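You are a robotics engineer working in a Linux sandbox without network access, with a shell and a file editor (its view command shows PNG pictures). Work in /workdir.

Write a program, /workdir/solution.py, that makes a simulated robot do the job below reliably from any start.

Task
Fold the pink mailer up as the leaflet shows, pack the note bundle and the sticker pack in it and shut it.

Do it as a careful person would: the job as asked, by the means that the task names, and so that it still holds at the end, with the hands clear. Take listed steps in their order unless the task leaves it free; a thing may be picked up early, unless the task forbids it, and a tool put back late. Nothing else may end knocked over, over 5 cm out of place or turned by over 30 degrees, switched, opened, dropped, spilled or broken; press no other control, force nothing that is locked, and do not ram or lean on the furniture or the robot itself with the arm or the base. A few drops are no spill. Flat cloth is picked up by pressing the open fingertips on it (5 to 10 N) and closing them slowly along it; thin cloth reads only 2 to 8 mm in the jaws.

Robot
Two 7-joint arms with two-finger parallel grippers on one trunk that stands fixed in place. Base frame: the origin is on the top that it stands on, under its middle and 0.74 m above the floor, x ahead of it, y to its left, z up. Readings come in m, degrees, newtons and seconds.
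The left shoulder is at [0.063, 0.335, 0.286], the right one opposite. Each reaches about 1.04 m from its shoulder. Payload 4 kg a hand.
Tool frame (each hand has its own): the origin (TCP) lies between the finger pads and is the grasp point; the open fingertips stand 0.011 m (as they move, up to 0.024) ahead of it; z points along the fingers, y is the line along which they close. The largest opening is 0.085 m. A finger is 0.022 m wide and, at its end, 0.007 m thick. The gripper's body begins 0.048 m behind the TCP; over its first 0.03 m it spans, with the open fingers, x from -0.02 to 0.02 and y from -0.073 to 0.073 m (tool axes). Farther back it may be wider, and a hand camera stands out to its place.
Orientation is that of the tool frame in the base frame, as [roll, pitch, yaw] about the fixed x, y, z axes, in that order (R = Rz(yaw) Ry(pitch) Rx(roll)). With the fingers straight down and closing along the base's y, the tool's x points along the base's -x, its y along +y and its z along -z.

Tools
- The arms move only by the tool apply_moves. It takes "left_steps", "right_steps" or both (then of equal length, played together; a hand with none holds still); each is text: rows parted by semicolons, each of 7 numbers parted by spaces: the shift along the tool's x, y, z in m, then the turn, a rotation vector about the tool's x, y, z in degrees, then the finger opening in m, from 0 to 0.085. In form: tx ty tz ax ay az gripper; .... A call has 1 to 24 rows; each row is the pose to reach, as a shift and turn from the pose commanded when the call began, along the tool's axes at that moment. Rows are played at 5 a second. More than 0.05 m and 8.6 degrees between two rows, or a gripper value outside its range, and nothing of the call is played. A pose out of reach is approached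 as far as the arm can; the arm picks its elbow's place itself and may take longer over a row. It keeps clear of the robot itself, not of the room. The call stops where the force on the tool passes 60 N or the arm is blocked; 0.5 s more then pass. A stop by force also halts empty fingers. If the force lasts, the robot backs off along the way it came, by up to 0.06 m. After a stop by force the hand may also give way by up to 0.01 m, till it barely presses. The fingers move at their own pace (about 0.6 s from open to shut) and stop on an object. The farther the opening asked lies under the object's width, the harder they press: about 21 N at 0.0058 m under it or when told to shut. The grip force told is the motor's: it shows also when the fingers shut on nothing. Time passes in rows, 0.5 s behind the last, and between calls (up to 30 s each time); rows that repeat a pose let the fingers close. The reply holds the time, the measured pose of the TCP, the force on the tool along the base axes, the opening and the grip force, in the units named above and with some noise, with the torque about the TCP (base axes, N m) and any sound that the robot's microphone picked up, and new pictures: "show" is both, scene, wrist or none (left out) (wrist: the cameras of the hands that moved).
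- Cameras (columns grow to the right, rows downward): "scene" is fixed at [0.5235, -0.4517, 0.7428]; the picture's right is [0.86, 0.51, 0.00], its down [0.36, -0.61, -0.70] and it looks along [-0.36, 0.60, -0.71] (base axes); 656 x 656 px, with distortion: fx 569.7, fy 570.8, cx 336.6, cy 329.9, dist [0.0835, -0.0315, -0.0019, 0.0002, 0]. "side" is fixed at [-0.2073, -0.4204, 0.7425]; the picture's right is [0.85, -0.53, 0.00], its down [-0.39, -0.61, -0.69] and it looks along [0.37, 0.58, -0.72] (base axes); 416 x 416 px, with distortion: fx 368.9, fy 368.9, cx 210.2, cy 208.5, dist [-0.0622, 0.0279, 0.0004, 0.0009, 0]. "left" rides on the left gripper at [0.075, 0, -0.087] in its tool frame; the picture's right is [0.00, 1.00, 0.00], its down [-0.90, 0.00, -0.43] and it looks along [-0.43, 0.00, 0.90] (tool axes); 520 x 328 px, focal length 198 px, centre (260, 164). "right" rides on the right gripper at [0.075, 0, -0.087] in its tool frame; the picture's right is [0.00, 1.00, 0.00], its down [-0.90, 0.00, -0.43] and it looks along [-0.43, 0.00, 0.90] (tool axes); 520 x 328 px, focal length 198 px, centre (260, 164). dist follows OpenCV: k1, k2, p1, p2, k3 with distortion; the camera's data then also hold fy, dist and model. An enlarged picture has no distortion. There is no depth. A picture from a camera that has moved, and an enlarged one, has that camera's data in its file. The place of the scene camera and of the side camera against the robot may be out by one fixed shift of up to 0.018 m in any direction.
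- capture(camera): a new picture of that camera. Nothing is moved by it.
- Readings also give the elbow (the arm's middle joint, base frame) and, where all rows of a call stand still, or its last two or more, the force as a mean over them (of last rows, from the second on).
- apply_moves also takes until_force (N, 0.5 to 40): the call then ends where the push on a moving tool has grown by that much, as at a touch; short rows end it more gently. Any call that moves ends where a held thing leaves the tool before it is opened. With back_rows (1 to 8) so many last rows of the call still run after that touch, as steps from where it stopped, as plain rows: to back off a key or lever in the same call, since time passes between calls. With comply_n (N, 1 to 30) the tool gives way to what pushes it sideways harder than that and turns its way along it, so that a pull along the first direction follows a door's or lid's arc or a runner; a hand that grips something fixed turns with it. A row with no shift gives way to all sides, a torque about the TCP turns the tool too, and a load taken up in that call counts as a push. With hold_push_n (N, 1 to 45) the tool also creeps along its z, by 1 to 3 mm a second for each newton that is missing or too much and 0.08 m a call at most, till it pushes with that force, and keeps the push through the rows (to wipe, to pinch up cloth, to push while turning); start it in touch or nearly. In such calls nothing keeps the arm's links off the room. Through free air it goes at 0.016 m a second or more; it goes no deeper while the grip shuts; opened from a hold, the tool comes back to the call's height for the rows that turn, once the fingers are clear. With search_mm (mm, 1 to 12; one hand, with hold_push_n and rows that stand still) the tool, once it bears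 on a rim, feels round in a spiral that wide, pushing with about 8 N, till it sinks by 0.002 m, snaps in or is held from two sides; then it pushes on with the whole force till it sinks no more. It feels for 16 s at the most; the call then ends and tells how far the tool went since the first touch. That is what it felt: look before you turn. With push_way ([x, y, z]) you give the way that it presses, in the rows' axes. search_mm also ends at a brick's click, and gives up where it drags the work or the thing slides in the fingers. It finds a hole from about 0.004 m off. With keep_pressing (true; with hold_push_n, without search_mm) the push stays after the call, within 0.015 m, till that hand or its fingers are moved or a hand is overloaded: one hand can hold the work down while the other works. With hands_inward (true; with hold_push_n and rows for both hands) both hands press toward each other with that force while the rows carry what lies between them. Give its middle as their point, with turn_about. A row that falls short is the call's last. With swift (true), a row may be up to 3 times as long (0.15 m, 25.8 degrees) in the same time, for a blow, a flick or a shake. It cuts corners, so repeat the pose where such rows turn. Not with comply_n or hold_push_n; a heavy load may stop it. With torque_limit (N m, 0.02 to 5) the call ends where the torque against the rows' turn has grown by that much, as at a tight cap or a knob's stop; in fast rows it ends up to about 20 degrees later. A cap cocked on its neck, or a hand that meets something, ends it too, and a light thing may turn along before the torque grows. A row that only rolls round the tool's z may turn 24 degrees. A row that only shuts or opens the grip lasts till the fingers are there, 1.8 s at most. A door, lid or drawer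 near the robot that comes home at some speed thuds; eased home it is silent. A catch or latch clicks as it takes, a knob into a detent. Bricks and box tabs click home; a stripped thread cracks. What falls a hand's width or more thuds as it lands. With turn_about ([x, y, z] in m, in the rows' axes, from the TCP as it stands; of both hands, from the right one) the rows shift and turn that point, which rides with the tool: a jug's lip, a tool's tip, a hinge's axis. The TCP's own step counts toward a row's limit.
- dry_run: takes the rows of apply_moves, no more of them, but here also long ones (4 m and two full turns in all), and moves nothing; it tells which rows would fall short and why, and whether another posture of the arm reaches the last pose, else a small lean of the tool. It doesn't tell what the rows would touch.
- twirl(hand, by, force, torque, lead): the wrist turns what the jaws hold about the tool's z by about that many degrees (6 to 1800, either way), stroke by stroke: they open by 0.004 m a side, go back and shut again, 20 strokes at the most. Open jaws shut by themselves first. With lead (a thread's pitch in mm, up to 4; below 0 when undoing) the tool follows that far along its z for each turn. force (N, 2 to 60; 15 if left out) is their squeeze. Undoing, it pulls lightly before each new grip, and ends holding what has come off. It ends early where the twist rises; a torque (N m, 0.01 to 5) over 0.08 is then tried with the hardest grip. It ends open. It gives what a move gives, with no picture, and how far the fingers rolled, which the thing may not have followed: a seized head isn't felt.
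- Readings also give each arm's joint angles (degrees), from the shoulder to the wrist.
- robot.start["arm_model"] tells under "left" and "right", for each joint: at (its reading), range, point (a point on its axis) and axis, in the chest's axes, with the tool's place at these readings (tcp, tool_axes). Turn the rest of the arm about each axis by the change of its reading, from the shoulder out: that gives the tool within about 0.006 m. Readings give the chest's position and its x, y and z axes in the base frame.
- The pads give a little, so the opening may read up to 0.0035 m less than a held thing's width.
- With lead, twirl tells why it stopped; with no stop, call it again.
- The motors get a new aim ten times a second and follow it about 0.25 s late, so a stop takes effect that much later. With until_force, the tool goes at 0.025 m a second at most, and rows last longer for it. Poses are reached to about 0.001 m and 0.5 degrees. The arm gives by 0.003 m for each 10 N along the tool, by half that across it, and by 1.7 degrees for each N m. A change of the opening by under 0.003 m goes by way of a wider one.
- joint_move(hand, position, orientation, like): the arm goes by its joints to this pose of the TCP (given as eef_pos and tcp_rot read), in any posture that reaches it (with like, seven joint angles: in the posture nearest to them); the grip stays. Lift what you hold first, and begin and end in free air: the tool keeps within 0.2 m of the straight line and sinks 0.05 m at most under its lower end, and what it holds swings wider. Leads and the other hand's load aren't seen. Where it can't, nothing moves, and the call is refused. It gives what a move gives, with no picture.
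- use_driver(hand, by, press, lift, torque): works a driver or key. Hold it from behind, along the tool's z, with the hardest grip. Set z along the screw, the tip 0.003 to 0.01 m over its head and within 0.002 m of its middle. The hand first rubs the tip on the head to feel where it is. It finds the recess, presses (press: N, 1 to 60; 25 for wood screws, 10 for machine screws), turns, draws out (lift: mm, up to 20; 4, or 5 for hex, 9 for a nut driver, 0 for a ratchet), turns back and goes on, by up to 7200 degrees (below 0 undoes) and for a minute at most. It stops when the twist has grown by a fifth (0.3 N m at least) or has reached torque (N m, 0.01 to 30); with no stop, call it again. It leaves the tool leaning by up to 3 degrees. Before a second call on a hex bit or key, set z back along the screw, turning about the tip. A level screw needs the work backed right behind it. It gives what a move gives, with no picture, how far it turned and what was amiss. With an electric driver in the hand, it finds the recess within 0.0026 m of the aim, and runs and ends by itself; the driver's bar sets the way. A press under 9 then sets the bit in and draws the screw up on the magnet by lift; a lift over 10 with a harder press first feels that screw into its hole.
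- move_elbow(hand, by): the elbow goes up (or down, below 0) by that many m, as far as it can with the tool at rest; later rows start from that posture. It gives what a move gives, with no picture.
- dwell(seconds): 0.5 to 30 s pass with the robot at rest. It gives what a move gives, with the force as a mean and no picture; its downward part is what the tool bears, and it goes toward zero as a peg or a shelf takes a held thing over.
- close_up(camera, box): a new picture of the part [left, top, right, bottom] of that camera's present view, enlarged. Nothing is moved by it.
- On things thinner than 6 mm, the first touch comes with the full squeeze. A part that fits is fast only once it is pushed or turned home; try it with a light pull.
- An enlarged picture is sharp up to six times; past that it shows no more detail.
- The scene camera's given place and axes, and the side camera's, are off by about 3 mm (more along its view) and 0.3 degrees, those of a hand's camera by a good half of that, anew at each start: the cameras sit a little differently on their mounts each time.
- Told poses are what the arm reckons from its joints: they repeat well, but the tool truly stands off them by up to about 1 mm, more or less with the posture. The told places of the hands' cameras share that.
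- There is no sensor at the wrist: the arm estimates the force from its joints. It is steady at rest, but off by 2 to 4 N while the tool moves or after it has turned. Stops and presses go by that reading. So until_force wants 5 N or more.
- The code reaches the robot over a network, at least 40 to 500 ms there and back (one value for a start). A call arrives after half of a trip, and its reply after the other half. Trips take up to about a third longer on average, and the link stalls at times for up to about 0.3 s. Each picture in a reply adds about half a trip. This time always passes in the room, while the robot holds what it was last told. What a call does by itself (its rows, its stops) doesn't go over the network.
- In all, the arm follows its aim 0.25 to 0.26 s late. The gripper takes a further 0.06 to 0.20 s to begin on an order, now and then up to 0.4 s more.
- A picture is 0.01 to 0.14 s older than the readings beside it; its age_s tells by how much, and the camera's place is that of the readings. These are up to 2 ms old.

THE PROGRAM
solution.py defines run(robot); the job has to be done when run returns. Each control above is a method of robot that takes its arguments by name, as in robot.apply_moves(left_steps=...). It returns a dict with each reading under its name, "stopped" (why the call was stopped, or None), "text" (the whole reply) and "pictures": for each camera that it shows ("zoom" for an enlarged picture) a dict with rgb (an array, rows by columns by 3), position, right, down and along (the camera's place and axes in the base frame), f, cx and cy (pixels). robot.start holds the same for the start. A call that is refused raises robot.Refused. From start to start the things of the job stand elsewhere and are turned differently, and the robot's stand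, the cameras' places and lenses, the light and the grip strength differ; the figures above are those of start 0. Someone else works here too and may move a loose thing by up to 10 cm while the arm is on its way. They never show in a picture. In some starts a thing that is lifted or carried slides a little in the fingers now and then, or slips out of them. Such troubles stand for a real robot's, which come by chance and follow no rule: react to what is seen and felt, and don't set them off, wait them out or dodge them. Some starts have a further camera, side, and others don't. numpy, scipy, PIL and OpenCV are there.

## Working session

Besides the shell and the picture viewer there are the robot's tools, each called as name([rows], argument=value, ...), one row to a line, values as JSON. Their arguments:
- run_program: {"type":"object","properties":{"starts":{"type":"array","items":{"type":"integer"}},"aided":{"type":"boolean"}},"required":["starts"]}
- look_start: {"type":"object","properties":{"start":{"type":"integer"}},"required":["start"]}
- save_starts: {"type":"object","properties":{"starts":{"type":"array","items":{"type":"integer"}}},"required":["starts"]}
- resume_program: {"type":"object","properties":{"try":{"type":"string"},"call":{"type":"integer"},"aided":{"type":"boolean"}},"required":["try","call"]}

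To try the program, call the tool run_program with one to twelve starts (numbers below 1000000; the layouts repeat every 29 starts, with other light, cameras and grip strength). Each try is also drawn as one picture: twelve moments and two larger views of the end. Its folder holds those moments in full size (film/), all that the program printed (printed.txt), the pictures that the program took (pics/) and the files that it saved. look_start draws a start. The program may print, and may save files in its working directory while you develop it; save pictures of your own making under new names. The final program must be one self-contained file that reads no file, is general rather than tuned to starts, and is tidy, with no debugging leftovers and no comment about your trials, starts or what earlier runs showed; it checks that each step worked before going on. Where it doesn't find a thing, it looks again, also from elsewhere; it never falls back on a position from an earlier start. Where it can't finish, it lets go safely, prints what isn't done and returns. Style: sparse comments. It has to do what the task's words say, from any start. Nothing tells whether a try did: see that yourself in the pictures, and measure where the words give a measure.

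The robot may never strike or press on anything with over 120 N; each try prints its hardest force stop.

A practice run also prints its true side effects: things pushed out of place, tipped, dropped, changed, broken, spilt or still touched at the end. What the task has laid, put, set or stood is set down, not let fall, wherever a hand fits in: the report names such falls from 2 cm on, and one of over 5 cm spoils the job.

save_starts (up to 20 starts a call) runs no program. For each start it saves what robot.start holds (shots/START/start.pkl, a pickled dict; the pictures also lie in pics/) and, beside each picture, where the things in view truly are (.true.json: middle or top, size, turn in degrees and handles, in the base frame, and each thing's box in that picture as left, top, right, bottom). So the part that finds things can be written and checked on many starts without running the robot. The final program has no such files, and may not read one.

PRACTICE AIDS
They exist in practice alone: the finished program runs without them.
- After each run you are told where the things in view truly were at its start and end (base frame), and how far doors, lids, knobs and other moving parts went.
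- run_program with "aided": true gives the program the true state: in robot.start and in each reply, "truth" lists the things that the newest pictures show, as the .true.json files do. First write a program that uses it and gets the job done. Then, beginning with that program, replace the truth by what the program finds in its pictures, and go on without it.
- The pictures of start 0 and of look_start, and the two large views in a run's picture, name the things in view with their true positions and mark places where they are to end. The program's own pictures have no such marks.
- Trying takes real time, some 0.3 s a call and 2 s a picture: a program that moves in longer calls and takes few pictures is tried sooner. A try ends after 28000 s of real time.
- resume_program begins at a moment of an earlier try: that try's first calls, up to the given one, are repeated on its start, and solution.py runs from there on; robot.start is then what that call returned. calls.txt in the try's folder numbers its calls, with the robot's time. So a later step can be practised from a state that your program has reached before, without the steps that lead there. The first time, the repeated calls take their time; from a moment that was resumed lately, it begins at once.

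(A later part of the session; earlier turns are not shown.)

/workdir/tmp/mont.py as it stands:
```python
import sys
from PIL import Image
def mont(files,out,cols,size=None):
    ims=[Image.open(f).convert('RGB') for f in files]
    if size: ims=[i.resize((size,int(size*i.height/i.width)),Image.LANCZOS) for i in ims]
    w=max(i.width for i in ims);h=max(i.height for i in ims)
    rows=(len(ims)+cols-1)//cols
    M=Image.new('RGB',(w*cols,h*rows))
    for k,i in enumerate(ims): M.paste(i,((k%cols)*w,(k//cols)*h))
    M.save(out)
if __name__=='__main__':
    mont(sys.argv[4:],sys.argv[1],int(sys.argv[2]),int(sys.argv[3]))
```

```bash
cd /workdir && cat src/00*.py src/10_math.py src/20_body.py src/30_card.py 2>/dev/null
```

```text
import re
from itertools import permutations, product
from typing import NamedTuple

import cv2
import numpy as np
from scipy.spatial.distance import cdist
from scipy.spatial.transform import Rotation

HANDS = ('left', 'right')
OTHER = {'left': 'right', 'right': 'left'}
SIGN = {'left': 1, 'right': -1}
X, Y, Z = np.eye(3)
MM = 0.001


class Trouble(Exception):
    """A step could not be done."""


def unit(v):
    v = np.asarray(v, float)
    return v / np.linalg.norm(v)


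def cos(deg):
    return np.cos(np.radians(deg))


def sin(deg):
    return np.sin(np.radians(deg))


def wrap(deg):
    return (np.asarray(deg) + 180) % 360 - 180


def heading(v):
    return float(np.degrees(np.arctan2(v[1], v[0])))


def rot(axis, deg):
    x, y, z = unit(axis)
    k = np.array([[0, -z, y], [z, 0, -x], [-y, x, 0]])
    return np.eye(3) + sin(deg) * k + (1 - cos(deg)) * k @ k


def upright(azimuth, lean=(0, 0)):
    """Tool axes with the fingers down, the camera toward azimuth and the wrist leaning by so many degrees in x, y."""
    c, s = cos(azimuth), sin(azimuth)
    R = np.array([[c, s, 0], [s, -c, 0], [0, 0, -1.0]])
    angle = np.hypot(*lean)
    return rot([-lean[1], lean[0], 0], angle) @ R if angle > 1e-6 else R


def azimuth_and_lean(R):
    up = -R[:, 2]
    lean = up[:2] / (np.hypot(*up[:2]) + 1e-12) * np.degrees(np.arccos(np.clip(up[2], -1, 1)))
    return -heading(upright(0, lean).T @ R[:, 0]), lean


def tip_ahead(width):
    """How far the fingertips stand ahead of the TCP at this opening."""
    return float(np.sqrt(0.0571 ** 2 - (width / 2 - 0.0053) ** 2) - 0.0326)


class Pose(NamedTuple):
    p: np.ndarray
    R: np.ndarray
    width: float

    @property
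    def tip(self):
        return self.p + self.R[:, 2] * tip_ahead(self.width)

    def shifted(self, by):
        return self._replace(p=self.p + by)

    def raised(self, mm):
        return self.shifted(Z * mm * MM)

    def backed(self, mm):
        return self.shifted(-self.R[:, 2] * mm * MM)

    def opened(self, mm):
        return self._replace(width=mm * MM)

    def pressing(self, newtons):
        """The aim at which the arm's give makes it press straight down with this force."""
        return self.shifted(self.R @ (np.array([0.15, 0.15, 0.3]) * MM * (self.R.T @ -Z) * newtons))


class Frame(NamedTuple):
    """A place on the table. Points in it are given in mm."""
    x: float
    y: float
    yaw: float

    def at(self, points):
        return np.asarray(points, float) * MM @ rot(Z, self.yaw).T + [self.x, self.y, 0]

    def local(self, points):
        return (np.asarray(points) - [self.x, self.y, 0]) @ rot(Z, self.yaw) / MM

    def pose(self, tip, azimuth, lean=(0, 0), width=0):
        R = rot(Z, self.yaw) @ upright(azimuth, lean)
        return Pose(self.at(tip) - R[:, 2] * tip_ahead(width * MM), R, width * MM)


TABLE = Frame(0, 0, 0)


# ---------------------------------------------------------------- the robot's body

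UPPER_ARM, FOREARM, WRIST = 0.4208, 0.3143, 0.3095
SHOULDER = {hand: np.array([0.06, 0.33 * SIGN[hand], 0.2857]) for hand in HANDS}
CAMERA_AT = np.array([0.075, 0.0, -0.087])
CAMERA_AXES = np.array([[0, 1, 0], [-0.902, 0, -0.431], [-0.431, 0, 0.902]]).T
HAND_BALLS = MM * np.array([
    [0, 20, -72, 22], [0, -20, -72, 22], [0, 0, -125, 42], [0, 0, -165, 46], [0, 0, -210, 46], [0, 0, -260, 48],
    [0, 0, -310, 60], [-40, 0, -95, 20], [-40, 0, -112, 20], [81, 0, -100, 23], [52, 0, -110, 14],
    [58, 27, -154, 25], [58, -27, -154, 25], [58, 0, -154, 25]])


def chain(a, b, radius, count):
    return np.c_[np.linspace(a, b, count), np.full(count, radius)]


POST = np.vstack([chain([0, 0, 0.02], [0, 0, 0.06], 0.052, 3), chain([0, 0, 0.12], [-0.16, 0, 0.6], 0.025, 16)]
                 + [chain([-0.08, y, 0.108], [0.058, y, 0.108], 0.019, 8) for y in (-0.017, 0.017)])


def posture(hand, pose):
    """The elbow's place, the last joint's angle and the margin (degrees) left to the elbow's and wrist's limits."""
    w = pose.p - WRIST * pose.R[:, 2] - SHOULDER[hand]
    d = np.clip(np.linalg.norm(w), 0.15, UPPER_ARM + FOREARM - 0.001)
    n = unit(w)
    along = (UPPER_ARM ** 2 - FOREARM ** 2 + d * d) / (2 * d)
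    elbow = along * n + np.sqrt(UPPER_ARM ** 2 - along ** 2) * unit(Z - n * n[2] + 1e-9)
    fore = unit(n * d - elbow)
    bend = np.degrees(np.arccos(fore @ elbow / UPPER_ARM))
    flex = np.degrees(np.arccos(np.clip(fore @ pose.R[:, 2], -1, 1)))
    roll = SIGN[hand] * -heading(pose.R.T @ fore)
    return elbow + SHOULDER[hand], roll, min(144 - bend, bend - 25, 115 - flex, flex - 12)


def hand_balls(pose):
    half, tip = pose.width / 2, tip_ahead(pose.width)
    pivot = np.array([0, half + 0.018, tip - 0.053, 0.015])
    knuckle = np.array([0, 0.046 + 0.2 * half, -0.062 - 0.35 * half, 0.019])
    finger = np.array([[0, half + 0.001, tip - 0.011, 0.011], [0, half + 0.002, tip - 0.029, 0.012],
                       pivot, (pivot + knuckle) / 2, knuckle])
    balls = np.vstack([finger, finger * [1, -1, 1, 1], HAND_BALLS])
    return np.c_[balls[:, :3] @ pose.R.T + pose.p, balls[:, 3]]


def moving_balls(hand, pose):
    return np.vstack([hand_balls(pose), chain(pose.p - WRIST * pose.R[:, 2], posture(hand, pose)[0], 0.055, 7)])


def pedestal(hand):
    return chain(SHOULDER[hand] * [1, 1, 0], SHOULDER[hand], 0.055, 7)


def arm_balls(hand, pose):
    return np.vstack([moving_balls(hand, pose), chain(SHOULDER[hand], posture(hand, pose)[0], 0.065, 8)])


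FIXTURES = np.vstack([POST, pedestal('left'), pedestal('right')])


def gap(a, b):
    if not len(a) or not len(b):
        return 1.0
    return float((cdist(a[:, :3], b[:, :3]) - a[:, 3:] - b[:, 3]).min())


def comfort(hand, path):
    """Above 0 where a hand can follow these poses clear of its limits and the robot; 1 is ample."""
    _, rolls, margins = zip(*(posture(hand, pose) for pose in path))
    rolls = np.degrees(np.unwrap(np.radians(rolls)))
    room = min(gap(hand_balls(pose), FIXTURES) for pose in path)
    return min(min(margins) / 8, (168 - np.abs(rolls).max()) / 25, (room - 0.004) / 0.025, 1.0)


def sprawl(path):
    """How far the hand strays low down beyond the cleared part of the table, where other things may stand."""
    balls = np.vstack([hand_balls(pose) for pose in path])
    x, y, z, r = balls[balls[:, 2] - balls[:, 3] < 0.27].T
    return float(np.max([x + r - 0.40 - 0.3 * z, -0.07 - x + r, np.abs(y) + r - 0.39 - 2 * np.maximum(z - r - 0.13, 0)],
                        initial=0.0))


# ---------------------------------------------------------------- the mailer
# Its frame: x along the front wall, y toward the lid, mm. A side is +1 or -1, the sign of x.

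THICK = 1.6


class Panel(NamedTuple):
    parent: object
    outward: tuple
    hinge: float
    outline: np.ndarray


def _panels():
    def both(half):
        return np.array(half + [(-x, y) for x, y in reversed(half)], float)

    notch = [(10 * cos(a), -112.3 + 10 * sin(a)) for a in (0, 35, 70)]
    corner = [(53.3 + 20 * cos(a), 252.5 + 20 * sin(a)) for a in (0, 30, 60, 90)]
    panels = {
        'base': Panel(None, (0, 0), 0, both([(85.7, -56), (85.7, 56)])),
        'front': Panel('base', (0, -1), 56, both([(83.5, -56), (83.5, -112.3)] + notch)),
        'back': Panel('base', (0, 1), 56, both([(83.5, 56), (83.5, 112.9)])),
        'lid': Panel('back', (0, 1), 112.9, both([(77.5, 112.9), (77.5, 222.4)])),
        'flap': Panel('lid', (0, 1), 222.4, both([(73.3, 222.4)] + corner))}
    ear = np.array([(83.5, 57.5), (130.5, 57.5), (134.5, 61.5), (134.5, 95.5), (110, 109.3), (83.5, 111.3)])
    wing = np.array([(77.5, 114), (90, 117), (100, 123), (110, 134), (126, 161), (126, 199), (77.5, 217)])
    for s in (1, -1):
        def across(half):
            return both([(y, x) for x, y in half])[:, ::-1] * [s, 1]

        panels['front ear', s] = Panel('front', (s, 0), 83.5, ear * [s, -1])
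        panels['back ear', s] = Panel('back', (s, 0), 83.5, ear * [s, 1])
        panels['wing', s] = Panel('lid', (s, 0), 77.5, wing * [s, 1])
        panels['outer', s] = Panel('base', (s, 0), 85.7, across([(85.7, 56.3), (142.8, 56.3)]))
        panels['rim', s] = Panel(('outer', s), (s, 0), 142.8, across([(142.8, 54), (147.6, 54)]))
        panels['inner', s] = Panel(('rim', s), (s, 0), 147.6, across([(147.6, 53.5), (201.7, 50.5)]))
    return panels


PANELS = _panels()


def placements(angles):
    """For each panel, the turn and shift that take it from the flat blank to where these crease angles put it."""
    placed = {'base': (np.eye(3), Z * THICK / 2)}
    for name, panel in PANELS.items():
        if panel.parent:
            out = np.array([*panel.outward, 0.0])
            turn = rot([out[1], -out[0], 0], angles.get(name, 0.0))
            R, t = placed[panel.parent]
            placed[name] = (R @ turn, t + R @ (out - turn @ out) * panel.hinge)
    return placed


def on_panel(placement, points):
    R, t = placement
    return np.asarray(points, float) @ R[:, :2].T + t


def _dots(outline, step=12.0):
    rim = [np.linspace(a, b, int(np.linalg.norm(b - a) / step) + 1, endpoint=False)
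           for a, b in zip(outline, np.roll(outline, -1, 0))]
    low, high = outline.min(0), outline.max(0)
    grid = product(np.arange(low[0] + step, high[0], step), np.arange(low[1] + step, high[1], step))
    return np.vstack(rim + [p for p in grid if cv2.pointPolygonTest(outline.astype(np.float32), p, False) > 0])


DOTS = {name: _dots(panel.outline) for name, panel in PANELS.items()}


def card_balls(frame, angles, names=PANELS):
    placed = placements(angles)
    points = frame.at(np.vstack([on_panel(placed[name], DOTS[name]) for name in names]))
    return np.c_[points, np.full(len(points), 0.001)]
```

```bash
cd /workdir && cat src/40_arms.py src/60_paths.py
```

```text
# ---------------------------------------------------------------- moving the arms

REST = {hand: TABLE.pose((270, 170 * SIGN[hand], 200), 90 * SIGN[hand]) for hand in HANDS}
AWAY = {hand: TABLE.pose((330, 320 * SIGN[hand], 240), 60 * SIGN[hand]) for hand in HANDS}


def blend(a, b, f):
    turn = Rotation.from_matrix(a.R.T @ b.R).as_rotvec()
    return Pose(a.p + f * (b.p - a.p), a.R @ Rotation.from_rotvec(f * turn).as_matrix(),
                a.width + f * (b.width - a.width))


def rows_between(a, b, step=0.045):
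    turn = np.degrees(np.arccos(np.clip((np.trace(a.R.T @ b.R) - 1) / 2, -1, 1)))
    return max(np.linalg.norm(b.p - a.p) / step, turn / 8.2)


def swing(hand, a, b, roll, height, bulge):
    """Rows that lift the fingertips to a height, swing the wrist round its shoulder and come down on b."""
    ends = []
    for pose, joint in ((a, roll), (b, posture(hand, b)[1])):
        azimuth, lean = azimuth_and_lean(pose.R)
        w = pose.p - WRIST * pose.R[:, 2] - SHOULDER[hand]
        unwound = heading(w) - SIGN[hand] * joint
        ends.append([heading(w), np.hypot(*w[:2]), max(height, pose.tip[2]), unwound + wrap(azimuth - unwound),
                     *lean, pose.width, 180 * len(ends)])
    way = [a]
    for bearing, radius, level, azimuth, lx, ly, width, phase in np.linspace(*ends, 25):
        R = upright(azimuth, (lx, ly))
        wrist = SHOULDER[hand] + (radius + bulge * sin(phase)) * np.array([cos(bearing), sin(bearing), 0])
        pose = Pose(wrist + WRIST * R[:, 2], R, width)
        way.append(pose.shifted(Z * (level - pose.tip[2])))
    way.append(b)
    cost = np.cumsum([0] + [rows_between(p, q) + 1e-9 for p, q in zip(way, way[1:])])
    marks = np.interp(np.linspace(0, cost[-1], int(cost[-1] * 1.02) + 2)[1:], cost, np.arange(len(way)))
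    return [blend(way[int(m)], way[min(int(m) + 1, len(way) - 1)], m % 1) for m in marks]


def lack_of_room(gaps):
    """By how much a way comes nearer to something than 2 cm, or than its own ends are."""
    return np.clip(min(gaps[0], gaps[-1]) - 0.002, -0.008, 0.02) - min(gaps)


class Arms:
    def __init__(self, robot):
        self.robot = robot
        self.reading = robot.start
        self.aim = {hand: self.measured(hand) for hand in HANDS}
        self.clicks = 0

    def measured(self, hand):
        R = Rotation.from_euler('xyz', self.reading[hand + '_tcp_rot'], degrees=True).as_matrix()
        return Pose(np.array(self.reading[hand + '_eef_pos']), R, float(np.clip(self.reading[hand + '_width'], 0, 0.085)))

    def force(self, hand):
        return np.array(self.reading[hand + '_wrist_force'])

    def resync(self, hands):
        for hand in hands:
            self.aim[hand] = self.measured(hand)._replace(width=self.aim[hand].width)

    def _play(self, rows, **options):
        for hand, poses in rows.items():
            p, R, _ = self.aim[hand]
            options[hand + '_steps'] = '; '.join(' '.join('%.5f' % v for v in (
                *R.T @ (pose.p - p), *Rotation.from_matrix(R.T @ pose.R).as_rotvec(degrees=True),
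                np.clip(pose.width, 0, 0.085))) for pose in poses)
        self.reading = self.robot.apply_moves(**options)
        stop = self.reading['stopped']
        done = len(next(iter(rows.values())))
        if stop:
            told = re.search(r'in row (\d+)', self.reading['text'])
            done = min(done, int(told.group(1))) if told else done
        for hand, poses in rows.items():
            self.aim[hand] = poses[done - 1]
        if stop:
            self.resync(HANDS)
        self.clicks += self.reading['text'].partition('heard:')[2].partition('\n')[0].count('click')
        return done, stop

    def _rows(self, paths, step):
        rows = {hand: [self.aim[hand]] for hand in paths}
        for i in range(max(map(len, paths.values()))):
            legs = {hand: (rows[hand][-1], path[min(i, len(path) - 1)]) for hand, path in paths.items()}
            count = max(int(rows_between(a, b, step * MM) - 1e-6) + 1 for a, b in legs.values())
            for hand, (a, b) in legs.items():
                rows[hand] += [blend(a, b, (k + 1) / count) for k in range(count)]
        return {hand: poses[1:] for hand, poses in rows.items()}

    def move(self, paths, step=45, hold=0, **options):
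        """Lead the hands through their poses in step with each other, by step mm a row; tells whether a touch ended it."""
        rows = self._rows({hand: [path] if isinstance(path, Pose) else path for hand, path in paths.items()}, step)
        rows = {hand: poses + poses[-1:] * hold for hand, poses in rows.items()}
        stops = 0
        while any(rows.values()):
            still = {hand: [pose] for hand, pose in self.aim.items()}
            done, stop = self._play({hand: poses[:24] for hand, poses in rows.items()}, **options)
            if stop and 'left the tool' in str(stop) and stops < 8:
                # Card that springs off a pad stops the call and slackens both hands.
                stops += 1
                rows = self._rows({**still, **{hand: poses[done - 1:] for hand, poses in rows.items()}}, step)
            elif stop and 'until_force' in options:
                return True
            elif stop:
                raise Trouble('a move was stopped: %s' % stop)
            else:
                rows = {hand: poses[done:] for hand, poses in rows.items()}
        return False

    def grip(self, widths, hold=1):
        self.move({hand: self.aim[hand].opened(mm) for hand, mm in widths.items()}, hold=hold)

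    def _route(self, hand, start, goal, obstacles, floor):
        """The first swing that keeps clear, or else the clearest one, with its lack of room."""
        roll = self.reading[hand + '_joint angles'][6] if start is self.aim[hand] else posture(hand, start)[1]
        routes = []
        for height, bulge in product((0.0, 0.07, 0.12, 0.18, 0.25), (0, 0.1)):
            rows = swing(hand, start, goal, roll, max(height, floor), bulge)
            balls = [moving_balls(hand, pose) for pose in [start] + rows]
            balls = [b for ends in zip(balls, balls[1:]) for b in np.linspace(*ends, 4, endpoint=False)] + balls[-1:]
            lack = max(lack_of_room([gap(b, group) for b in balls]) for group in obstacles)
            routes.append((max(lack, -MM * min(posture(hand, pose)[2] for pose in rows), 0), rows))
            if routes[-1][0] == 0:
                break
        return min(routes, key=lambda route: route[0])

    def _plans(self, goals, obstacles, floor):
        """Ways to the goals, each with its lack of room: together, in turn, or with one hand stepping aside first."""
        def in_turn(*legs):
            at, lack, moves = dict(self.aim), 0.0, []
            for hand, goal in legs:
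                other = arm_balls(OTHER[hand], at[OTHER[hand]])
                route = self._route(hand, at[hand], goal, obstacles + [other], floor)
                at[hand], lack = goal, max(lack, route[0])
                moves.append({hand: route[1]})
            return lack, moves

        if len(goals) == 2:
            lacks, ways = zip(*(self._route(hand, self.aim[hand], goals[hand], obstacles, floor) for hand in HANDS))
            spare = [max(map(len, ways)) - len(way) for way in ways]
            for waits in ((0, 0), spare, (spare[0] + 6, 0), (0, spare[1] + 6)):
                left, right = ([self.aim[hand]] * (wait + 1) + way for hand, wait, way in zip(HANDS, waits, ways))
                gaps = [gap(arm_balls('left', left[min(i, len(left) - 1)]), arm_balls('right', right[min(i, len(right) - 1)]))
                        for i in range(max(len(left), len(right)))]
                yield max(*lacks, lack_of_room(gaps)), [{'left': left[1:], 'right': right[1:]}]
        for order in permutations(goals.items()):
            yield in_turn(*order)
        ends = {**self.aim, **goals}
        for hand in HANDS:
            yield in_turn((hand, AWAY[hand]), (OTHER[hand], ends[OTHER[hand]]), (hand, ends[hand]))
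        for out, back in product(permutations(AWAY.items()), permutations(ends.items())):
            yield in_turn(*out, *back)

    def travel(self, goals, obstacles, floor):
        best = (np.inf, [])
        for plan in self._plans(goals, [FIXTURES] + obstacles, floor):
            best = min(best, plan, key=lambda p: p[0] + 0.001 * len(p[1]))
            if best[0] <= 0.003:
                break
        if best[0] > 0.008:
            raise Trouble('there is no clear way for the hands')
        for paths in best[1]:
            self.move(paths)
        self.resync(goals)
        for hand, goal in goals.items():
            if rows_between(self.aim[hand], goal, 0.012) > 0.6:
                raise Trouble('the %s hand fell short of its place' % hand)


# ---------------------------------------------------------------- finger paths

BACK_SPOT = Frame(0.215, 0.05, -15)
WORK_SPOT = Frame(0.225, 0.0, 90)
PAD = 11
WALL_REST = 90


def nudge(frame, outward, across, away, z, lean=0, sideways=0):
    """Shut fingers whose inner tip edge stands so far away along outward, leaning outward and sideways."""
    out = np.array(outward, float)
    side = np.abs(out[::-1])
    tip = out * (away + PAD * cos(lean)) + side * across
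    return frame.pose((*tip, z - PAD * sin(lean) + 6.5 * abs(sin(sideways))), heading(out), out * lean + side * sideways)


def edge_lift(finger, hinge, length, top=50, bite=4):
    """Press on the cut edge of a flat panel and carry it up by friction; then drop back under the raised edge."""
    edge, radius = hinge + length, length - bite
    lift = [finger(edge + 5, -0.8)] + [finger(edge - bite, -0.8)] * 2
    lift += [finger(hinge + radius * cos(a), radius * sin(a)) for a in (5, *range(10, top + 1, 10))]
    return finger(edge + 7, 12), lift, [finger(edge + 5, 40), finger(edge + 5, 2), finger(edge - 4, 2)]


def front_wall_paths(frame, across, sideways):
    def finger(away, z, lean=0):
        return nudge(frame, (0, -1), across, away, z, lean, sideways)

    def at(a):
        return finger(56 + 42 * cos(a), 42 * sin(a), min(30, a / 3))

    fold = [at(a) for a in range(28, 149, 10)]
    return (*edge_lift(finger, 56, 56.3), fold, [at(a) for a in (145, 130, 115, 105, 97, 90, 80, 70)] + [finger(85, 75, 20)])


def back_wall_paths(frame):
    def finger(away, z, lean=0):
        return nudge(frame, (0, 1), 0, away, z, lean, 8)

    def at(a):
        return finger(57 + 42 * cos(a), 42 * sin(a), 35)

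    scoop = [finger(262, 12, 10), finger(256, 28, 22)]
    scoop += [finger(away, z, 35) for away, z in ((240, 55), (205, 95), (165, 118), (127, 120), (96, 96), (73, 54))]
    return (*edge_lift(finger, 222.4, 50), scoop + [at(a) for a in (90, 100, 110, 120, 130, 140)] + [finger(21, 21, 30)],
            [at(a) for a in (138, 125, 110, 95, 80)] + [finger(130, 45, 35), finger(170, 60, 35)])


def front_ear_paths(frame, side):
    def finger(x, y):
        return frame.pose((side * x, -y, 9), -90, (side * 20, -12))

    fold = [finger(*v) for v in ((124, 64), (122, 48), (115, 33), (105, 23), (93, 17), (80, 14), (67, 15), (58, 19), (50, 27))]
    return finger(122, 92), fold, [finger(x, 25) for x in (65, 100)] + [finger(125, 10)]


def back_ear_paths(frame, side):
    """The hand leans out of the way of the lid's wing and meets the ear low down, so that the wall stays up."""
    def finger(x, y, outward, forward):
        return frame.pose((side * x, y, 3.6 + PAD * sin(outward) + 6.5 * sin(forward)), 90 - side * 90,
                          (side * outward, -forward))

    behind = [finger(*v) for v in ((150, 20, 22, 22), (160, 60, 25, 33), (158, 100, 25, 38), (134, 100, 25, 37))]
    fold = [finger(*v) for v in ((134, 80, 25, 33), (134, 62, 25, 31), (131, 48, 24, 29), (124, 36, 22, 26), (114, 27, 19, 23),
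                                 (104, 21, 15, 21), (94, 18, 12, 20), (80, 17, 11, 18), (66, 20, 11, 17), (57, 26, 11, 15),
                                 (52, 33, 11, 15))]
    return behind, fold, [finger(x, 25, 11, 15) for x in (80, 102)] + [finger(125, 20, 11, 15)]


def squaring_path(frame, side):
    """Dab both ears in; then stroke down their sloping top edges, which draws the back and front walls upright."""
    dabs = [(118, -22, 70), (118, -22, 30), (84, -22, 30), (102, -22, 30), (116, 20, 30), (84, 24, 30), (102, 24, 30), (102, 30, 68)]
    strokes = [(86, y, z) for y, z in ((30, 68), (30, 57.5), (-2, 38.5), (-2, 60), (-30, 70), (-30, 59.5), (2, 40.5), (2, 75))]
    return [frame.pose((side * x, y, z), 90 - side * 90, (0, -12)) for x, y, z in dabs + strokes]


def side_wall_paths(frame, side):
    """The leading fingertip rolls the inner wall up and over; the other one comes down outside the outer wall."""
    def finger(away, z):
        return nudge(frame, (side, 0), 0, away, z, 0, -16)

    def rolling(outer, slope, reach, lean, width=None):
        x = 85.7 + 61.9 * cos(outer) + reach * cos(slope) + 7.3 * sin(slope)
        z = 0.8 + 61.9 * sin(outer) + reach * sin(slope) - 7.3 * cos(slope)
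        x, z = x + 6 * cos(lean) - 6.5 * sin(lean), max(z - 6 * sin(lean) - 6.5 * cos(lean), 7)
        width = (86.7 - x) / cos(lean) if width is None else width
        R = rot(Y, side * lean) @ upright(-90, (0, -10 - 0.3 * lean))
        return frame.pose((side * (x + width / 2 * cos(lean)), 0, z - width / 2 * sin(lean)), *azimuth_and_lean(R), width)

    ready, lift, under = edge_lift(finger, 146, 55.7, 70)
    roll = [rolling(*v) for v in (
        (6, 42, 47, 20, 0), (15, 62, 42, 20, 0), (30, 90, 41, 20, 0),
        (42, 115, 41, 26, 16), (54, 137, 40, 32, 36), (68, 157, 38, 38, 54), (80, 171, 36, 38, 52), (87, 182, 33, 35),
        (90, 200, 31, 25), (90, 215, 31, 17), (90, 230, 34, 10), (90, 245, 38, 5), (90, 258, 41, 2))]
    return ready, lift, [under[0], rolling(0, 25, 75, 20, 0), rolling(0, 13, 68, 20, 0), rolling(0, 25, 50, 20, 0)], roll


def latch_paths(frame, side):
    """Astride the double wall and leaning far forward, the hand bears on its top with the palm."""
    def astride(y, z, lean, width):
        return frame.pose((side * (86.7 - width / 2), y, z), -90, (0, -lean), width)

    press = [astride(0, 20, 10, 12), astride(32, 29, 46, 12), astride(32, 14, 46, 10), astride(32, 3, 46, 10)]
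    return press, astride(32, 3, 46, 6.4), [astride(32, z, 46, 6.4).opened(14) for z in (29, 80)]


def base_hold(frame, side):
    return frame.pose((-side * 48, -3, THICK), 90 + side * 90, (-side * 10, -9))


def glide(a, b, bulge=0.0, count=16):
    """Frames from a to b, shifting early and turning throughout."""
    turn = wrap(b.yaw - a.yaw)
    return [Frame(a.x + (b.x - a.x) * min(1, 3 * f) + bulge * min(1, 4 * f, 4 - 4 * f),
                  a.y + (b.y - a.y) * min(1, 3 * f), a.yaw + turn * f) for f in np.linspace(0, 1, count + 1)]


def wing_grip(frame, side, gape, wing, width, lean=None):
    """Fingers astride a wing from above; gape is the lid's angle from shut."""
    R, t = placements({'back': WALL_REST, 'lid': 180 - WALL_REST - gape, ('wing', side): wing})['wing', side]
    tip = on_panel((R, t), (side * (77.5 + 29), 112.9 + 71)) + Y * max(0, gape - 82) / 4
    return frame.pose(tip, 90 - side * (90 + wing), (0, gape - 90 if lean is None else lean), width)


def rim_hold(frame):
    return frame.pose((92, 0, 58), 0, (6, -12))


def tuck_paths(frame):
    """The front fingertip folds the flap under; the rear one brings the lid down and then strokes it shut."""
    def fingers(front_tip, width):
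        return frame.pose((-25, *(front_tip + width / 2 * np.array([cos(10), sin(10)]))), 180, (0, -10), width)

    def on_flap(gape, flap, reach, width):
        slope = gape - flap
        clear = 0.8 + 6.5 * max(0, sin(slope + 10))
        return fingers((56 - 109.5 * cos(gape) - reach * cos(slope) + clear * sin(slope),
                        57.7 + 109.5 * sin(gape) + reach * sin(slope) + clear * cos(slope)), width)

    lower = [on_flap(gape, 0, -14, 70) for gape in (56, 48, 41, 35, 28)]
    fold = [on_flap(36, 0, -14, 70), on_flap(36, 0, 0, 70), on_flap(36, 14, 42, 70)]
    fold += [on_flap(*v) for v in ((31, 16, 44, 70), (31, 35, 41, 70), (31, 55, 38, 70), (31, 75, 34, 64), (30, 95, 30, 56),
                                   (30, 114, 26, 50))]
    tuck = [on_flap(24, 113, 25, 50), on_flap(18, 108, 23, 50)]
    return lower, fold, tuck, [fingers((-72, 59), 56), fingers((-88, 50), 56), fingers((-90, 46), 56)]
```

```bash
cd /workdir && cat src/70_job.py src/dev.py exp/a1.py exp/a2.py; cat tmp/last.sh
```

```text
# ---------------------------------------------------------------- the job

class Job:
    def __init__(self, robot):
        self.arms = Arms(robot)
        self.frame = None
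        self.angles = {}

    def obstacles(self):
        return [card_balls(self.frame, self.angles)] if self.frame else []

    def travel(self, goals):
        self.arms.travel(goals, self.obstacles(), 0.035)

    def raise_front_wall(self):
        frame, arms = self.frame, self.arms
        wall = np.vstack([card_balls(frame, {'front': a}, ['front']) for a in (110, 125, 142, 160)])
        best = (-np.inf,)
        for hand, across in product(HANDS, (-25, 25, -55, 55)):
            pushes = []
            for sideways in (0, -10, 10, -20, 20):
                paths = front_wall_paths(frame, across, sideways)
                key = [paths[0], *paths[3][::4], paths[3][-1]]
                pushes.append((comfort(hand, key) - abs(sideways) / 50 - 3 * sprawl(key), paths))
            merit, paths = max(pushes, key=lambda push: push[0])
            merit -= abs(across) / 200
            pusher = arm_balls(hand, paths[3][-1])
            for x, azimuth, lx, ly in product((0.3, 1), range(0, 360, 30), (0, -15, 15), (0, 10)):
                cost = np.hypot(lx, ly) / 100
                if merit + 1 - cost > best[0]:
                    hold = frame.pose((x * across, 24, THICK), azimuth, (lx, ly))
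                    balls = moving_balls(OTHER[hand], hold)
                    ease = min(comfort(OTHER[hand], [hold]), gap(balls, pusher) / 0.03, gap(balls, wall) / 0.008)
                    cost += 5 * max(0, SIGN[hand] * (hold.backed(200).p[1] - paths[0].backed(200).p[1]))
                    best = max(best, (merit + ease - cost, hand, hold, paths), key=lambda b: b[0])
        _, hand, hold, (ready, lift, under, fold, leave) = best
        holder = OTHER[hand]
        self.travel({hand: ready, holder: hold.raised(12)})
        arms.move({hand: ready, holder: hold.pressing(28)}, step=6)
        arms.move({hand: lift}, step=5)
        self.check('lift')
        arms.move({hand: under}, step=20)
        arms.move({hand: fold}, hold=20)
        self.check('over')
        arms.move({hand: leave})
        arms.move({holder: hold.raised(25)})

    def carry_blank(self, spot, bulge=0.0):
        frames = glide(self.frame, spot, bulge)
        grips = []
        for hand, x, azimuth, lean in product(HANDS, (-30, 30, -60, 60), (0, 180), (0, -12, 12, -24, 24)):
            path = [frame.pose((x, -56.8, 26), azimuth, (lean, 0)) for frame in frames]
            merit = comfort(hand, [path[0].opened(36)] + path[::2]) - abs(lean) / 100 - abs(x) / 500
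            grips.append((merit, hand, path))
        _, hand, path = max(grips, key=lambda grip: grip[0])
        top = self.frame.at((0, -56.3 * cos(self.angles['front']), 0)) - self.frame.at((0, 0, 0))
        over = path[0].opened(36).shifted(0.7 * top)
        self.travel({hand: over.raised(42), OTHER[hand]: AWAY[OTHER[hand]]})
        self.arms.move({hand: over})
        self.arms.move({hand: [path[0].opened(20), path[0]]}, hold=3)
        self.check('grip')
        self.arms.move({hand: path[1:]}, step=20)
        self.check('carried')
        self.arms.grip({hand: 25})
        self.arms.move({hand: path[-1].opened(25).raised(45)})

    def pin(self, hand, ready, hold, approach=()):
        way = [*approach, hold.raised(12)]
        self.travel({hand: ready, OTHER[hand]: way[0]})
        if approach:
            self.arms.move({OTHER[hand]: way[1:]}, step=20)
        self.arms.move({hand: ready, OTHER[hand]: hold.pressing(26)}, step=6)

    def raise_back_wall(self):
        arms = self.arms
        ready, lift, under, fold, leave = back_wall_paths(self.frame)
        *approach, hold = (self.frame.pose(tip, -90, (24, -16)) for tip in ((10, -22, 75), (4, -22, 25), (0, -29, 3)))
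        self.pin('left', ready, hold, approach)
        self.check('pinned')
        arms.move({'left': lift}, step=5)
        self.check('lift')
        arms.move({'left': under}, step=20)
        arms.move({'left': fold}, step=15, hold=20)
        self.check('over', 1)
        arms.move({'left': leave[:-2]}, step=5)
        arms.move({'left': leave[-2:]}, step=20)
        arms.move({'right': [hold.raised(12), *approach[::-1]]}, step=20)

    def fold_ears(self, side):
        arms, hand = self.arms, HANDS[side < 0]
        hold = base_hold(self.frame, side)
        ready, fold, leave = front_ear_paths(self.frame, side)
        self.pin(hand, ready, hold)
        arms.move({hand: fold}, hold=15)
        self.check('ear')
        arms.move({hand: leave}, step=8)
        self.check('ear')
        behind, fold, leave = back_ear_paths(self.frame, side)
        arms.move({hand: behind}, step=25)
        arms.move({hand: fold}, step=15, hold=15)
        self.check('ear')
        arms.move({hand: leave}, step=8)
        self.check('ear')
        arms.move({OTHER[hand]: hold.raised(25)})

    def roll_side(self, side):
        arms, hand = self.arms, HANDS[side < 0]
        hold = base_hold(self.frame, side)
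        ready, lift, under, roll = side_wall_paths(self.frame, side)
        strokes = squaring_path(self.frame, side)
        self.pin(hand, strokes[0], hold)
        arms.move({hand: strokes}, step=10)
        arms.move({hand: [ready.raised(60), ready]})
        self.check('squared')
        arms.move({hand: lift}, step=5)
        self.check('lift')
        arms.move({hand: under}, step=20)
        self.check('under')
        arms.move({hand: roll}, step=10)
        self.check('roll')
        press, seated, leave = latch_paths(self.frame, side)
        arms.move({hand: press}, step=8, hold=1)
        for _ in range(4):
            arms.move({hand: [seated.opened(0)] * 4 + [seated.opened(12)] * 3})
            self.check('latch')
            if 'click' in arms.reading['text']:
                break
        arms.move({hand: leave}, step=15)
        arms.move({OTHER[hand]: hold.raised(25)})

    def fold_wings(self):
        def both(*stages):
            return {hand: [wing_grip(self.frame, SIGN[hand], *stage) for stage in stages] for hand in HANDS}

        arms = self.arms
        self.travel({hand: poses[0].raised(45) for hand, poses in both((112, 0, 64, -8)).items()})
        arms.move(both((112, 0, 64, -8), (111, 0, 24, -8)))
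        self.check('astride')
        arms.move(both((111, 0, 17, -8), (101, 0, 12, -8), (91, 0, 7, -8), (82, 0, 0)), step=5, hold=2)
        self.check('upright')
        arms.move(both(*[(82, wing, 0) for wing in range(8, 97, 8)], *[(gape, 92, 0) for gape in range(80, 39, -5)]))
        self.check('lowered')
        self.angles.update({'lid': 50, 'back': 90, 'flap': 16, ('wing', 1): 90, ('wing', -1): 90})

    def leave_wing(self, hand):
        self.arms.grip({hand: 28})
        out = self.arms.aim[hand].backed(40)
        self.arms.move({hand: [out, out.shifted(Y * 0.075 * SIGN[hand])]}, step=20)

    def tuck_flap(self):
        arms = self.arms
        lower, fold, tuck, shut = tuck_paths(self.frame)
        hold = rim_hold(self.frame)
        self.leave_wing('right')
        self.check('out')
        self.travel({'right': lower[0]})
        arms.move({'right': lower[:3]}, step=8)
        self.check('top', 1)
        self.leave_wing('left')
        self.check('out')
        arms.move({'right': lower[3:]}, step=8)
        self.angles['lid'] = 62
        self.check('lower', 1)
        self.travel({'left': hold.raised(12)})
        arms.move({'left': hold.pressing(26)}, step=6)
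        self.check('pinned')
        arms.move({'right': fold[:2]}, step=10)
        self.check('free')
        for p in fold[2:]:
            arms.move({'right': p}, step=6)
            self.check('fold')
        self.check('folded', 1)
        for p in tuck + shut:
            arms.move({'right': p}, step=6)
            self.check('tuck')
        arms.move({'right': shut[-1]}, hold=20)
        arms.move({'right': shut[-1].raised(50)}, step=8)
        arms.move({'left': hold.raised(30)})
np.set_printoptions(precision=4,suppress=True,linewidth=200)
N0=0; FINE=0
LOG=open('log.txt','w')
def log(*a):
    print(*a,file=LOG); LOG.flush()
NAMES={'front wall':'front','back wall':'back','lid':'lid','tuck flap':'flap'}
for _s,_w in ((1,'right'),(-1,'left')):
    for _a,_b in (('front ear','front ear'),('back ear','back ear'),('lid wing','wing'),('outer wall','outer'),('wall top','rim'),('inner wall','inner')): NAMES[_w+' '+_a]=(_b,_s)
def short(k): return k if isinstance(k,str) else ''.join(w[0] for w in k[0].split())+'-+'[k[1]>0]
class Spy:
    def __init__(s,robot):
        s.r=robot; s.start=robot.start; s.Refused=robot.Refused; s.T={}; s.n=0; s.cams=dict(robot.start.get('pictures') or {}); s.note(robot.start)
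    def note(s,r):
        s.now={t['name'].replace('pink mailer ',''):t for t in r.get('truth',[])}; s.T.update(s.now); return r
    def __getattr__(s,k):
        def f(**kw):
            r=s.note(getattr(s.r,k)(**kw)); s.n+=1
            if k=='apply_moves':
                extra=[l for l in r['text'].split('\n') if l and not l.startswith(('left_','right_','chest','time_s','left joints allow','right joints allow'))]
                if extra: log('   >>',s.n,extra)
            return r
        return f
    def frame(s):
        t=s.T['pink mailer']; f=Frame(*t['centre'][:2],t['yaw']); ang=s.angles(); pl=placements(ang); A=[(0,0)]; B=[t['centre'][:2]]
        for n,t in s.now.items():
            if n in NAMES and 'ear' not in n and 'wing' not in n:
                p=PANELS[NAMES[n]]
                if p.parent=='base' or abs(pl[p.parent][0][2,2]-1)<1e-3 and t['pivot'][2]<0.004: A.append(np.array(p.outward)*p.hinge*MM); B.append(t['pivot'][:2])
        if len(A)<3: return f
        A=np.array(A)@[1,1j]; B=np.array(B)@[1,1j]; r=((B-B.mean())*np.conj(A-A.mean())).sum(); r/=abs(r); c=B.mean()-r*A.mean()
        return Frame(c.real,c.imag,np.degrees(np.angle(r)))
    def angles(s): return {NAMES[n]:t['now'] for n,t in s.T.items() if n in NAMES}
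class DevJob(Job):
    def __init__(s,robot):
        s.spy=Spy(robot); super().__init__(s.spy); s.cam='scene'
    def zoom(s,cam,at,size):
        if cam in HANDS:
            p,R,_=s.arms.measured(cam); A=R@CAMERA_AXES; c=dict(position=p+R@CAMERA_AT,right=A[:,0],down=A[:,1],along=A[:,2],f=197.8,cx=260,cy=164); W,H=520,328
        else:
            if cam not in s.spy.cams: s.spy.cams[cam]=s.spy.capture(camera=cam)['pictures'][cam]
            c=s.spy.cams[cam]; H,W=c['rgb'].shape[:2]
        d=np.array(at)-c['position']; z=d@c['along']; u=c['f']*(d@c['right'])/z+c['cx']; v=c['f']*(d@c['down'])/z+c['cy']; r=c['f']*size/z
        s.spy.close_up(camera=cam,box=[int(max(0,u-r)),int(max(0,v-r)),int(min(W,u+r)),int(min(H,v+r))])
    def truth(s):
        s.frame=s.spy.frame(); s.angles=s.spy.angles()
    def check(s,tag,pic=0,at=(0,30,60),size=0.17):
        if pic: s.zoom(s.cam if pic==1 else pic,s.spy.frame().at(at),size)
        f=s.spy.frame(); a=s.arms; HIDE=lambda n,t: abs(t.get('now',0))<1.5 or (abs(t['now']-90)<6.5 and any(w in n for w in ('ear','outer','inner','wall top'))); m=s.spy.T['pink mailer']
        log(s.spy.n+N0,tag,'t%.0f'%a.reading['time_s'],*[f"{h[0]}{np.round(f.local(a.measured(h).tip)).astype(int)} F{np.round(a.force(h)@rot(Z,f.yaw)).astype(int)} w{a.reading[h+'_width']*1000:.1f}" for h in HANDS],'(%.0f %.0f %.1f z%.0f t%s)'%(f.x*1000,f.y*1000,f.yaw,m['centre'][2]*1000,m['tilt']),' '.join(('%s=%.1f' if FINE else '%s=%.0f')%(short(NAMES.get(n,n)),t['now']) for n,t in sorted(s.spy.now.items()) if not HIDE(n,t)))
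    def joints(s): log('   J',*[np.round(s.arms.reading[h+'_joint angles']).astype(int) for h in HANDS])
    def travel(s,goals,*a,**k):
        super().travel(goals,*a,**k); s.joints()
def run(robot):
    import traceback
    try: main(DevJob(robot))
    except Exception: log(traceback.format_exc()[-900:])
def main(j):
    j.truth(); j.cam='side'
    j.raise_front_wall(); j.check('front'); j.truth()
    j.carry_blank(BACK_SPOT); j.check('P1'); j.truth()
    j.raise_back_wall(); j.check('back'); j.truth()
    j.carry_blank(WORK_SPOT,0.03); j.check('A'); j.truth()
    for s in (-1,1): j.fold_ears(s); j.check('EARS'); j.truth()
    for s in (1,): j.roll_side(s); j.check('SIDE'); j.truth()
N0=108
def main(j):
    j.cam='side'; j.spy.capture(camera='scene'); j.spy.capture(camera='side'); j.truth()
    j.fold_wings(); 
    j.tuck_flap(); j.truth(); j.travel(dict(REST)); j.spy.dwell(seconds=10); j.check('end',1)
#!/bin/bash
# log of the newest run and a montage of its pictures
cd /workdir; R=$(ls -d runs/* | tail -1); echo $R; cat $R/log.txt 2>/dev/null | sed -E 's/ w0.0//g; s/ z1 t0//; s/\[ +/[/g; s/  +/ /g' | cut -c1-${W:-330}
F=$(ls $R/pics/*.png | grep -v /000_ | tail -${3:-12}); [ -n "$F" ] && python3 tmp/mont.py tmp/m.png ${1:-4} ${2:-400} $F
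```

```bash
cd /workdir && W=250 tmp/last.sh 3 500 6; ls runs/035*; ls runs/035*/pics
```

```text
runs/035_start24
 J [114 2 56 131 -11 53 -137] [56 3 -10 129 -9 51 -154]
112 astride t266 l[108 93 123] F[-1 -1 -1] w24.0 r[-105 98 124] F[0 0 -1] w23.6 (225 1 87.4) back=87 lid=-21 flap=16
113 upright t270 l[107 49 129] F[-2 2 3] w2.0 r[-105 49 127] F[-3 1 2] w2.0 (220 -0 86.3) lid=12 flap=16
114 lowered t275 l[76 -15 81] F[0 -2 2] w2.0 r[-77 -12 82] F[-2 -1 5] w2.0 (222 2 86.7) w-=92 lid=53 w+=93 flap=8
116 out t278 l[76 -15 81] F[-1 1 1] w2.0 r[-151 -52 107] F[0 1 0] w28.0 (220 1 86.0) front=87 w-=88 lid=53 w+=92 flap=12
 J [46 53 23 93 -32 90 -1] [58 17 -3 117 -11 50 -148]
120 top t284 l[76 -15 81] F[-1 1 1] w2.0 r[-26 24 131] F[0 -1 1] w70.4 (220 1 85.9) back=87 front=87 w-=88 lid=53 w+=92 flap=12
122 out t288 l[152 -41 107] F[-1 2 -1] w28.0 r[-26 24 131] F[0 -1 1] w70.4 (220 1 86.1) back=87 w-=88 lid=52 w+=88 flap=15
124 lower t290 l[151 -39 107] F[-2 2 0] w28.0 r[-25 12 114] F[-1 0 2] w70.4 (222 0 86.1) back=87 front=87 w-=88 lid=64 w+=88 flap=15
 J [82 32 56 130 -49 52 -77] [54 23 -2 117 -11 46 -142]
126 pinned t296 l[91 5 58] F[0 2 19] r[-25 12 114] F[-1 1 2] w70.4 (222 0 86.0) back=87 w-=88 lid=64 w+=89 flap=15
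127 free t297 l[91 5 58] F[-1 2 19] r[-25 9 133] F[-1 -2 1] w70.4 (222 0 86.2) back=87 front=87 w-=88 lid=56 w+=89 flap=15
128 fold t300 l[91 5 58] F[-1 2 18] r[-26 -32 148] F[-1 -1 0] w70.4 (222 0 86.2) back=87 front=87 w-=88 lid=56 w+=89 flap=17
129 fold t301 l[91 5 58] F[-1 2 18] r[-26 -41 136] F[0 0 0] w70.4 (222 0 86.3) back=87 front=87 w-=88 lid=58 w+=89 flap=26
130 fold t302 l[91 5 58] F[-1 1 18] r[-25 -41 119] F[-1 -1 1] w70.4 (222 0 86.0) back=87 front=87 w-=88 lid=63 w+=89 flap=30
131 fold t304 l[91 5 58] F[-1 2 18] r[-25 -34 107] F[-1 -1 1] w70.4 (222 0 85.9) front=87 w-=88 lid=69 w+=89 flap=31
132 fold t305 l[91 5 58] F[-1 1 18] r[-26 -28 98] F[-1 -1 2] w64.4 (222 0 85.9) front=87 w-=88 lid=74 w+=89 flap=27
133 fold t306 l[91 5 58] F[-1 1 18] r[-25 -21 91] F[-1 -1 2] w56.8 (222 0 85.9) front=87 w-=88 lid=78 w+=89 flap=23
134 fold t307 l[91 5 58] F[-1 1 18] r[-25 -14 92] F[-1 0 1] w50.8 (222 0 85.9) front=87 w-=88 lid=78 w+=89 flap=21
135 folded t307 l[91 5 58] F[-1 1 18] r[-25 -14 92] F[-1 0 1] w50.8 (222 0 85.9) front=87 w-=88 lid=78 w+=89 flap=21
136 tuck t308 l[91 5 58] F[-1 1 18] r[-26 -17 82] F[0 -1 1] w50.4 (222 0 85.9) front=87 w-=89 lid=83 w+=89 flap=21
137 tuck t310 l[91 5 58] F[0 1 18] r[-25 -21 73] F[-2 1 1] w50.4 (222 0 85.9) front=87 w-=89 lid=88 w+=89 flap=21
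138 tuck t312 l[91 5 58] F[0 1 18] r[-26 -41 64] F[0 1 2] w56.4 (222 0 85.9) front=87 w-=89 lid=90 w+=89 flap=21
139 tuck t313 l[91 5 58] F[1 1 18] r[-25 -56 57] F[-2 2 3] w56.8 (222 0 85.9) front=87 w-=88 lid=91 w+=89 flap=20
140 tuck t314 l[91 5 58] F[0 1 18] r[-25 -56 56] F[-3 4 12] w57.6 (222 0 86.2) front=87 w-=88 lid=91 w+=89 flap=21
 >> 34 ['stopped in row 3 (right hand): the held thing left the tool; the commanded pose is now the measured one']
 J [129 11 106 125 -13 59 -106] [42 0 6 124 0 56 -127]
147 end t325 l[171 -35 199] F[-2 0 0] r[-168 -58 200] F[0 -1 1] (223 1 86.0) w-=88 w+=88 flap=21
calls.txt
film
film.png
log.txt
pics
printed.txt
solution.py
143_zoom.json
143_zoom.png
144_scene.json
144_scene.png
145_side.json
145_side.png
155_side.json
155_side.png
156_zoom.json
156_zoom.png
161_zoom.json
161_zoom.png
173_zoom.json
173_zoom.png
186_zoom.json
186_zoom.png
```

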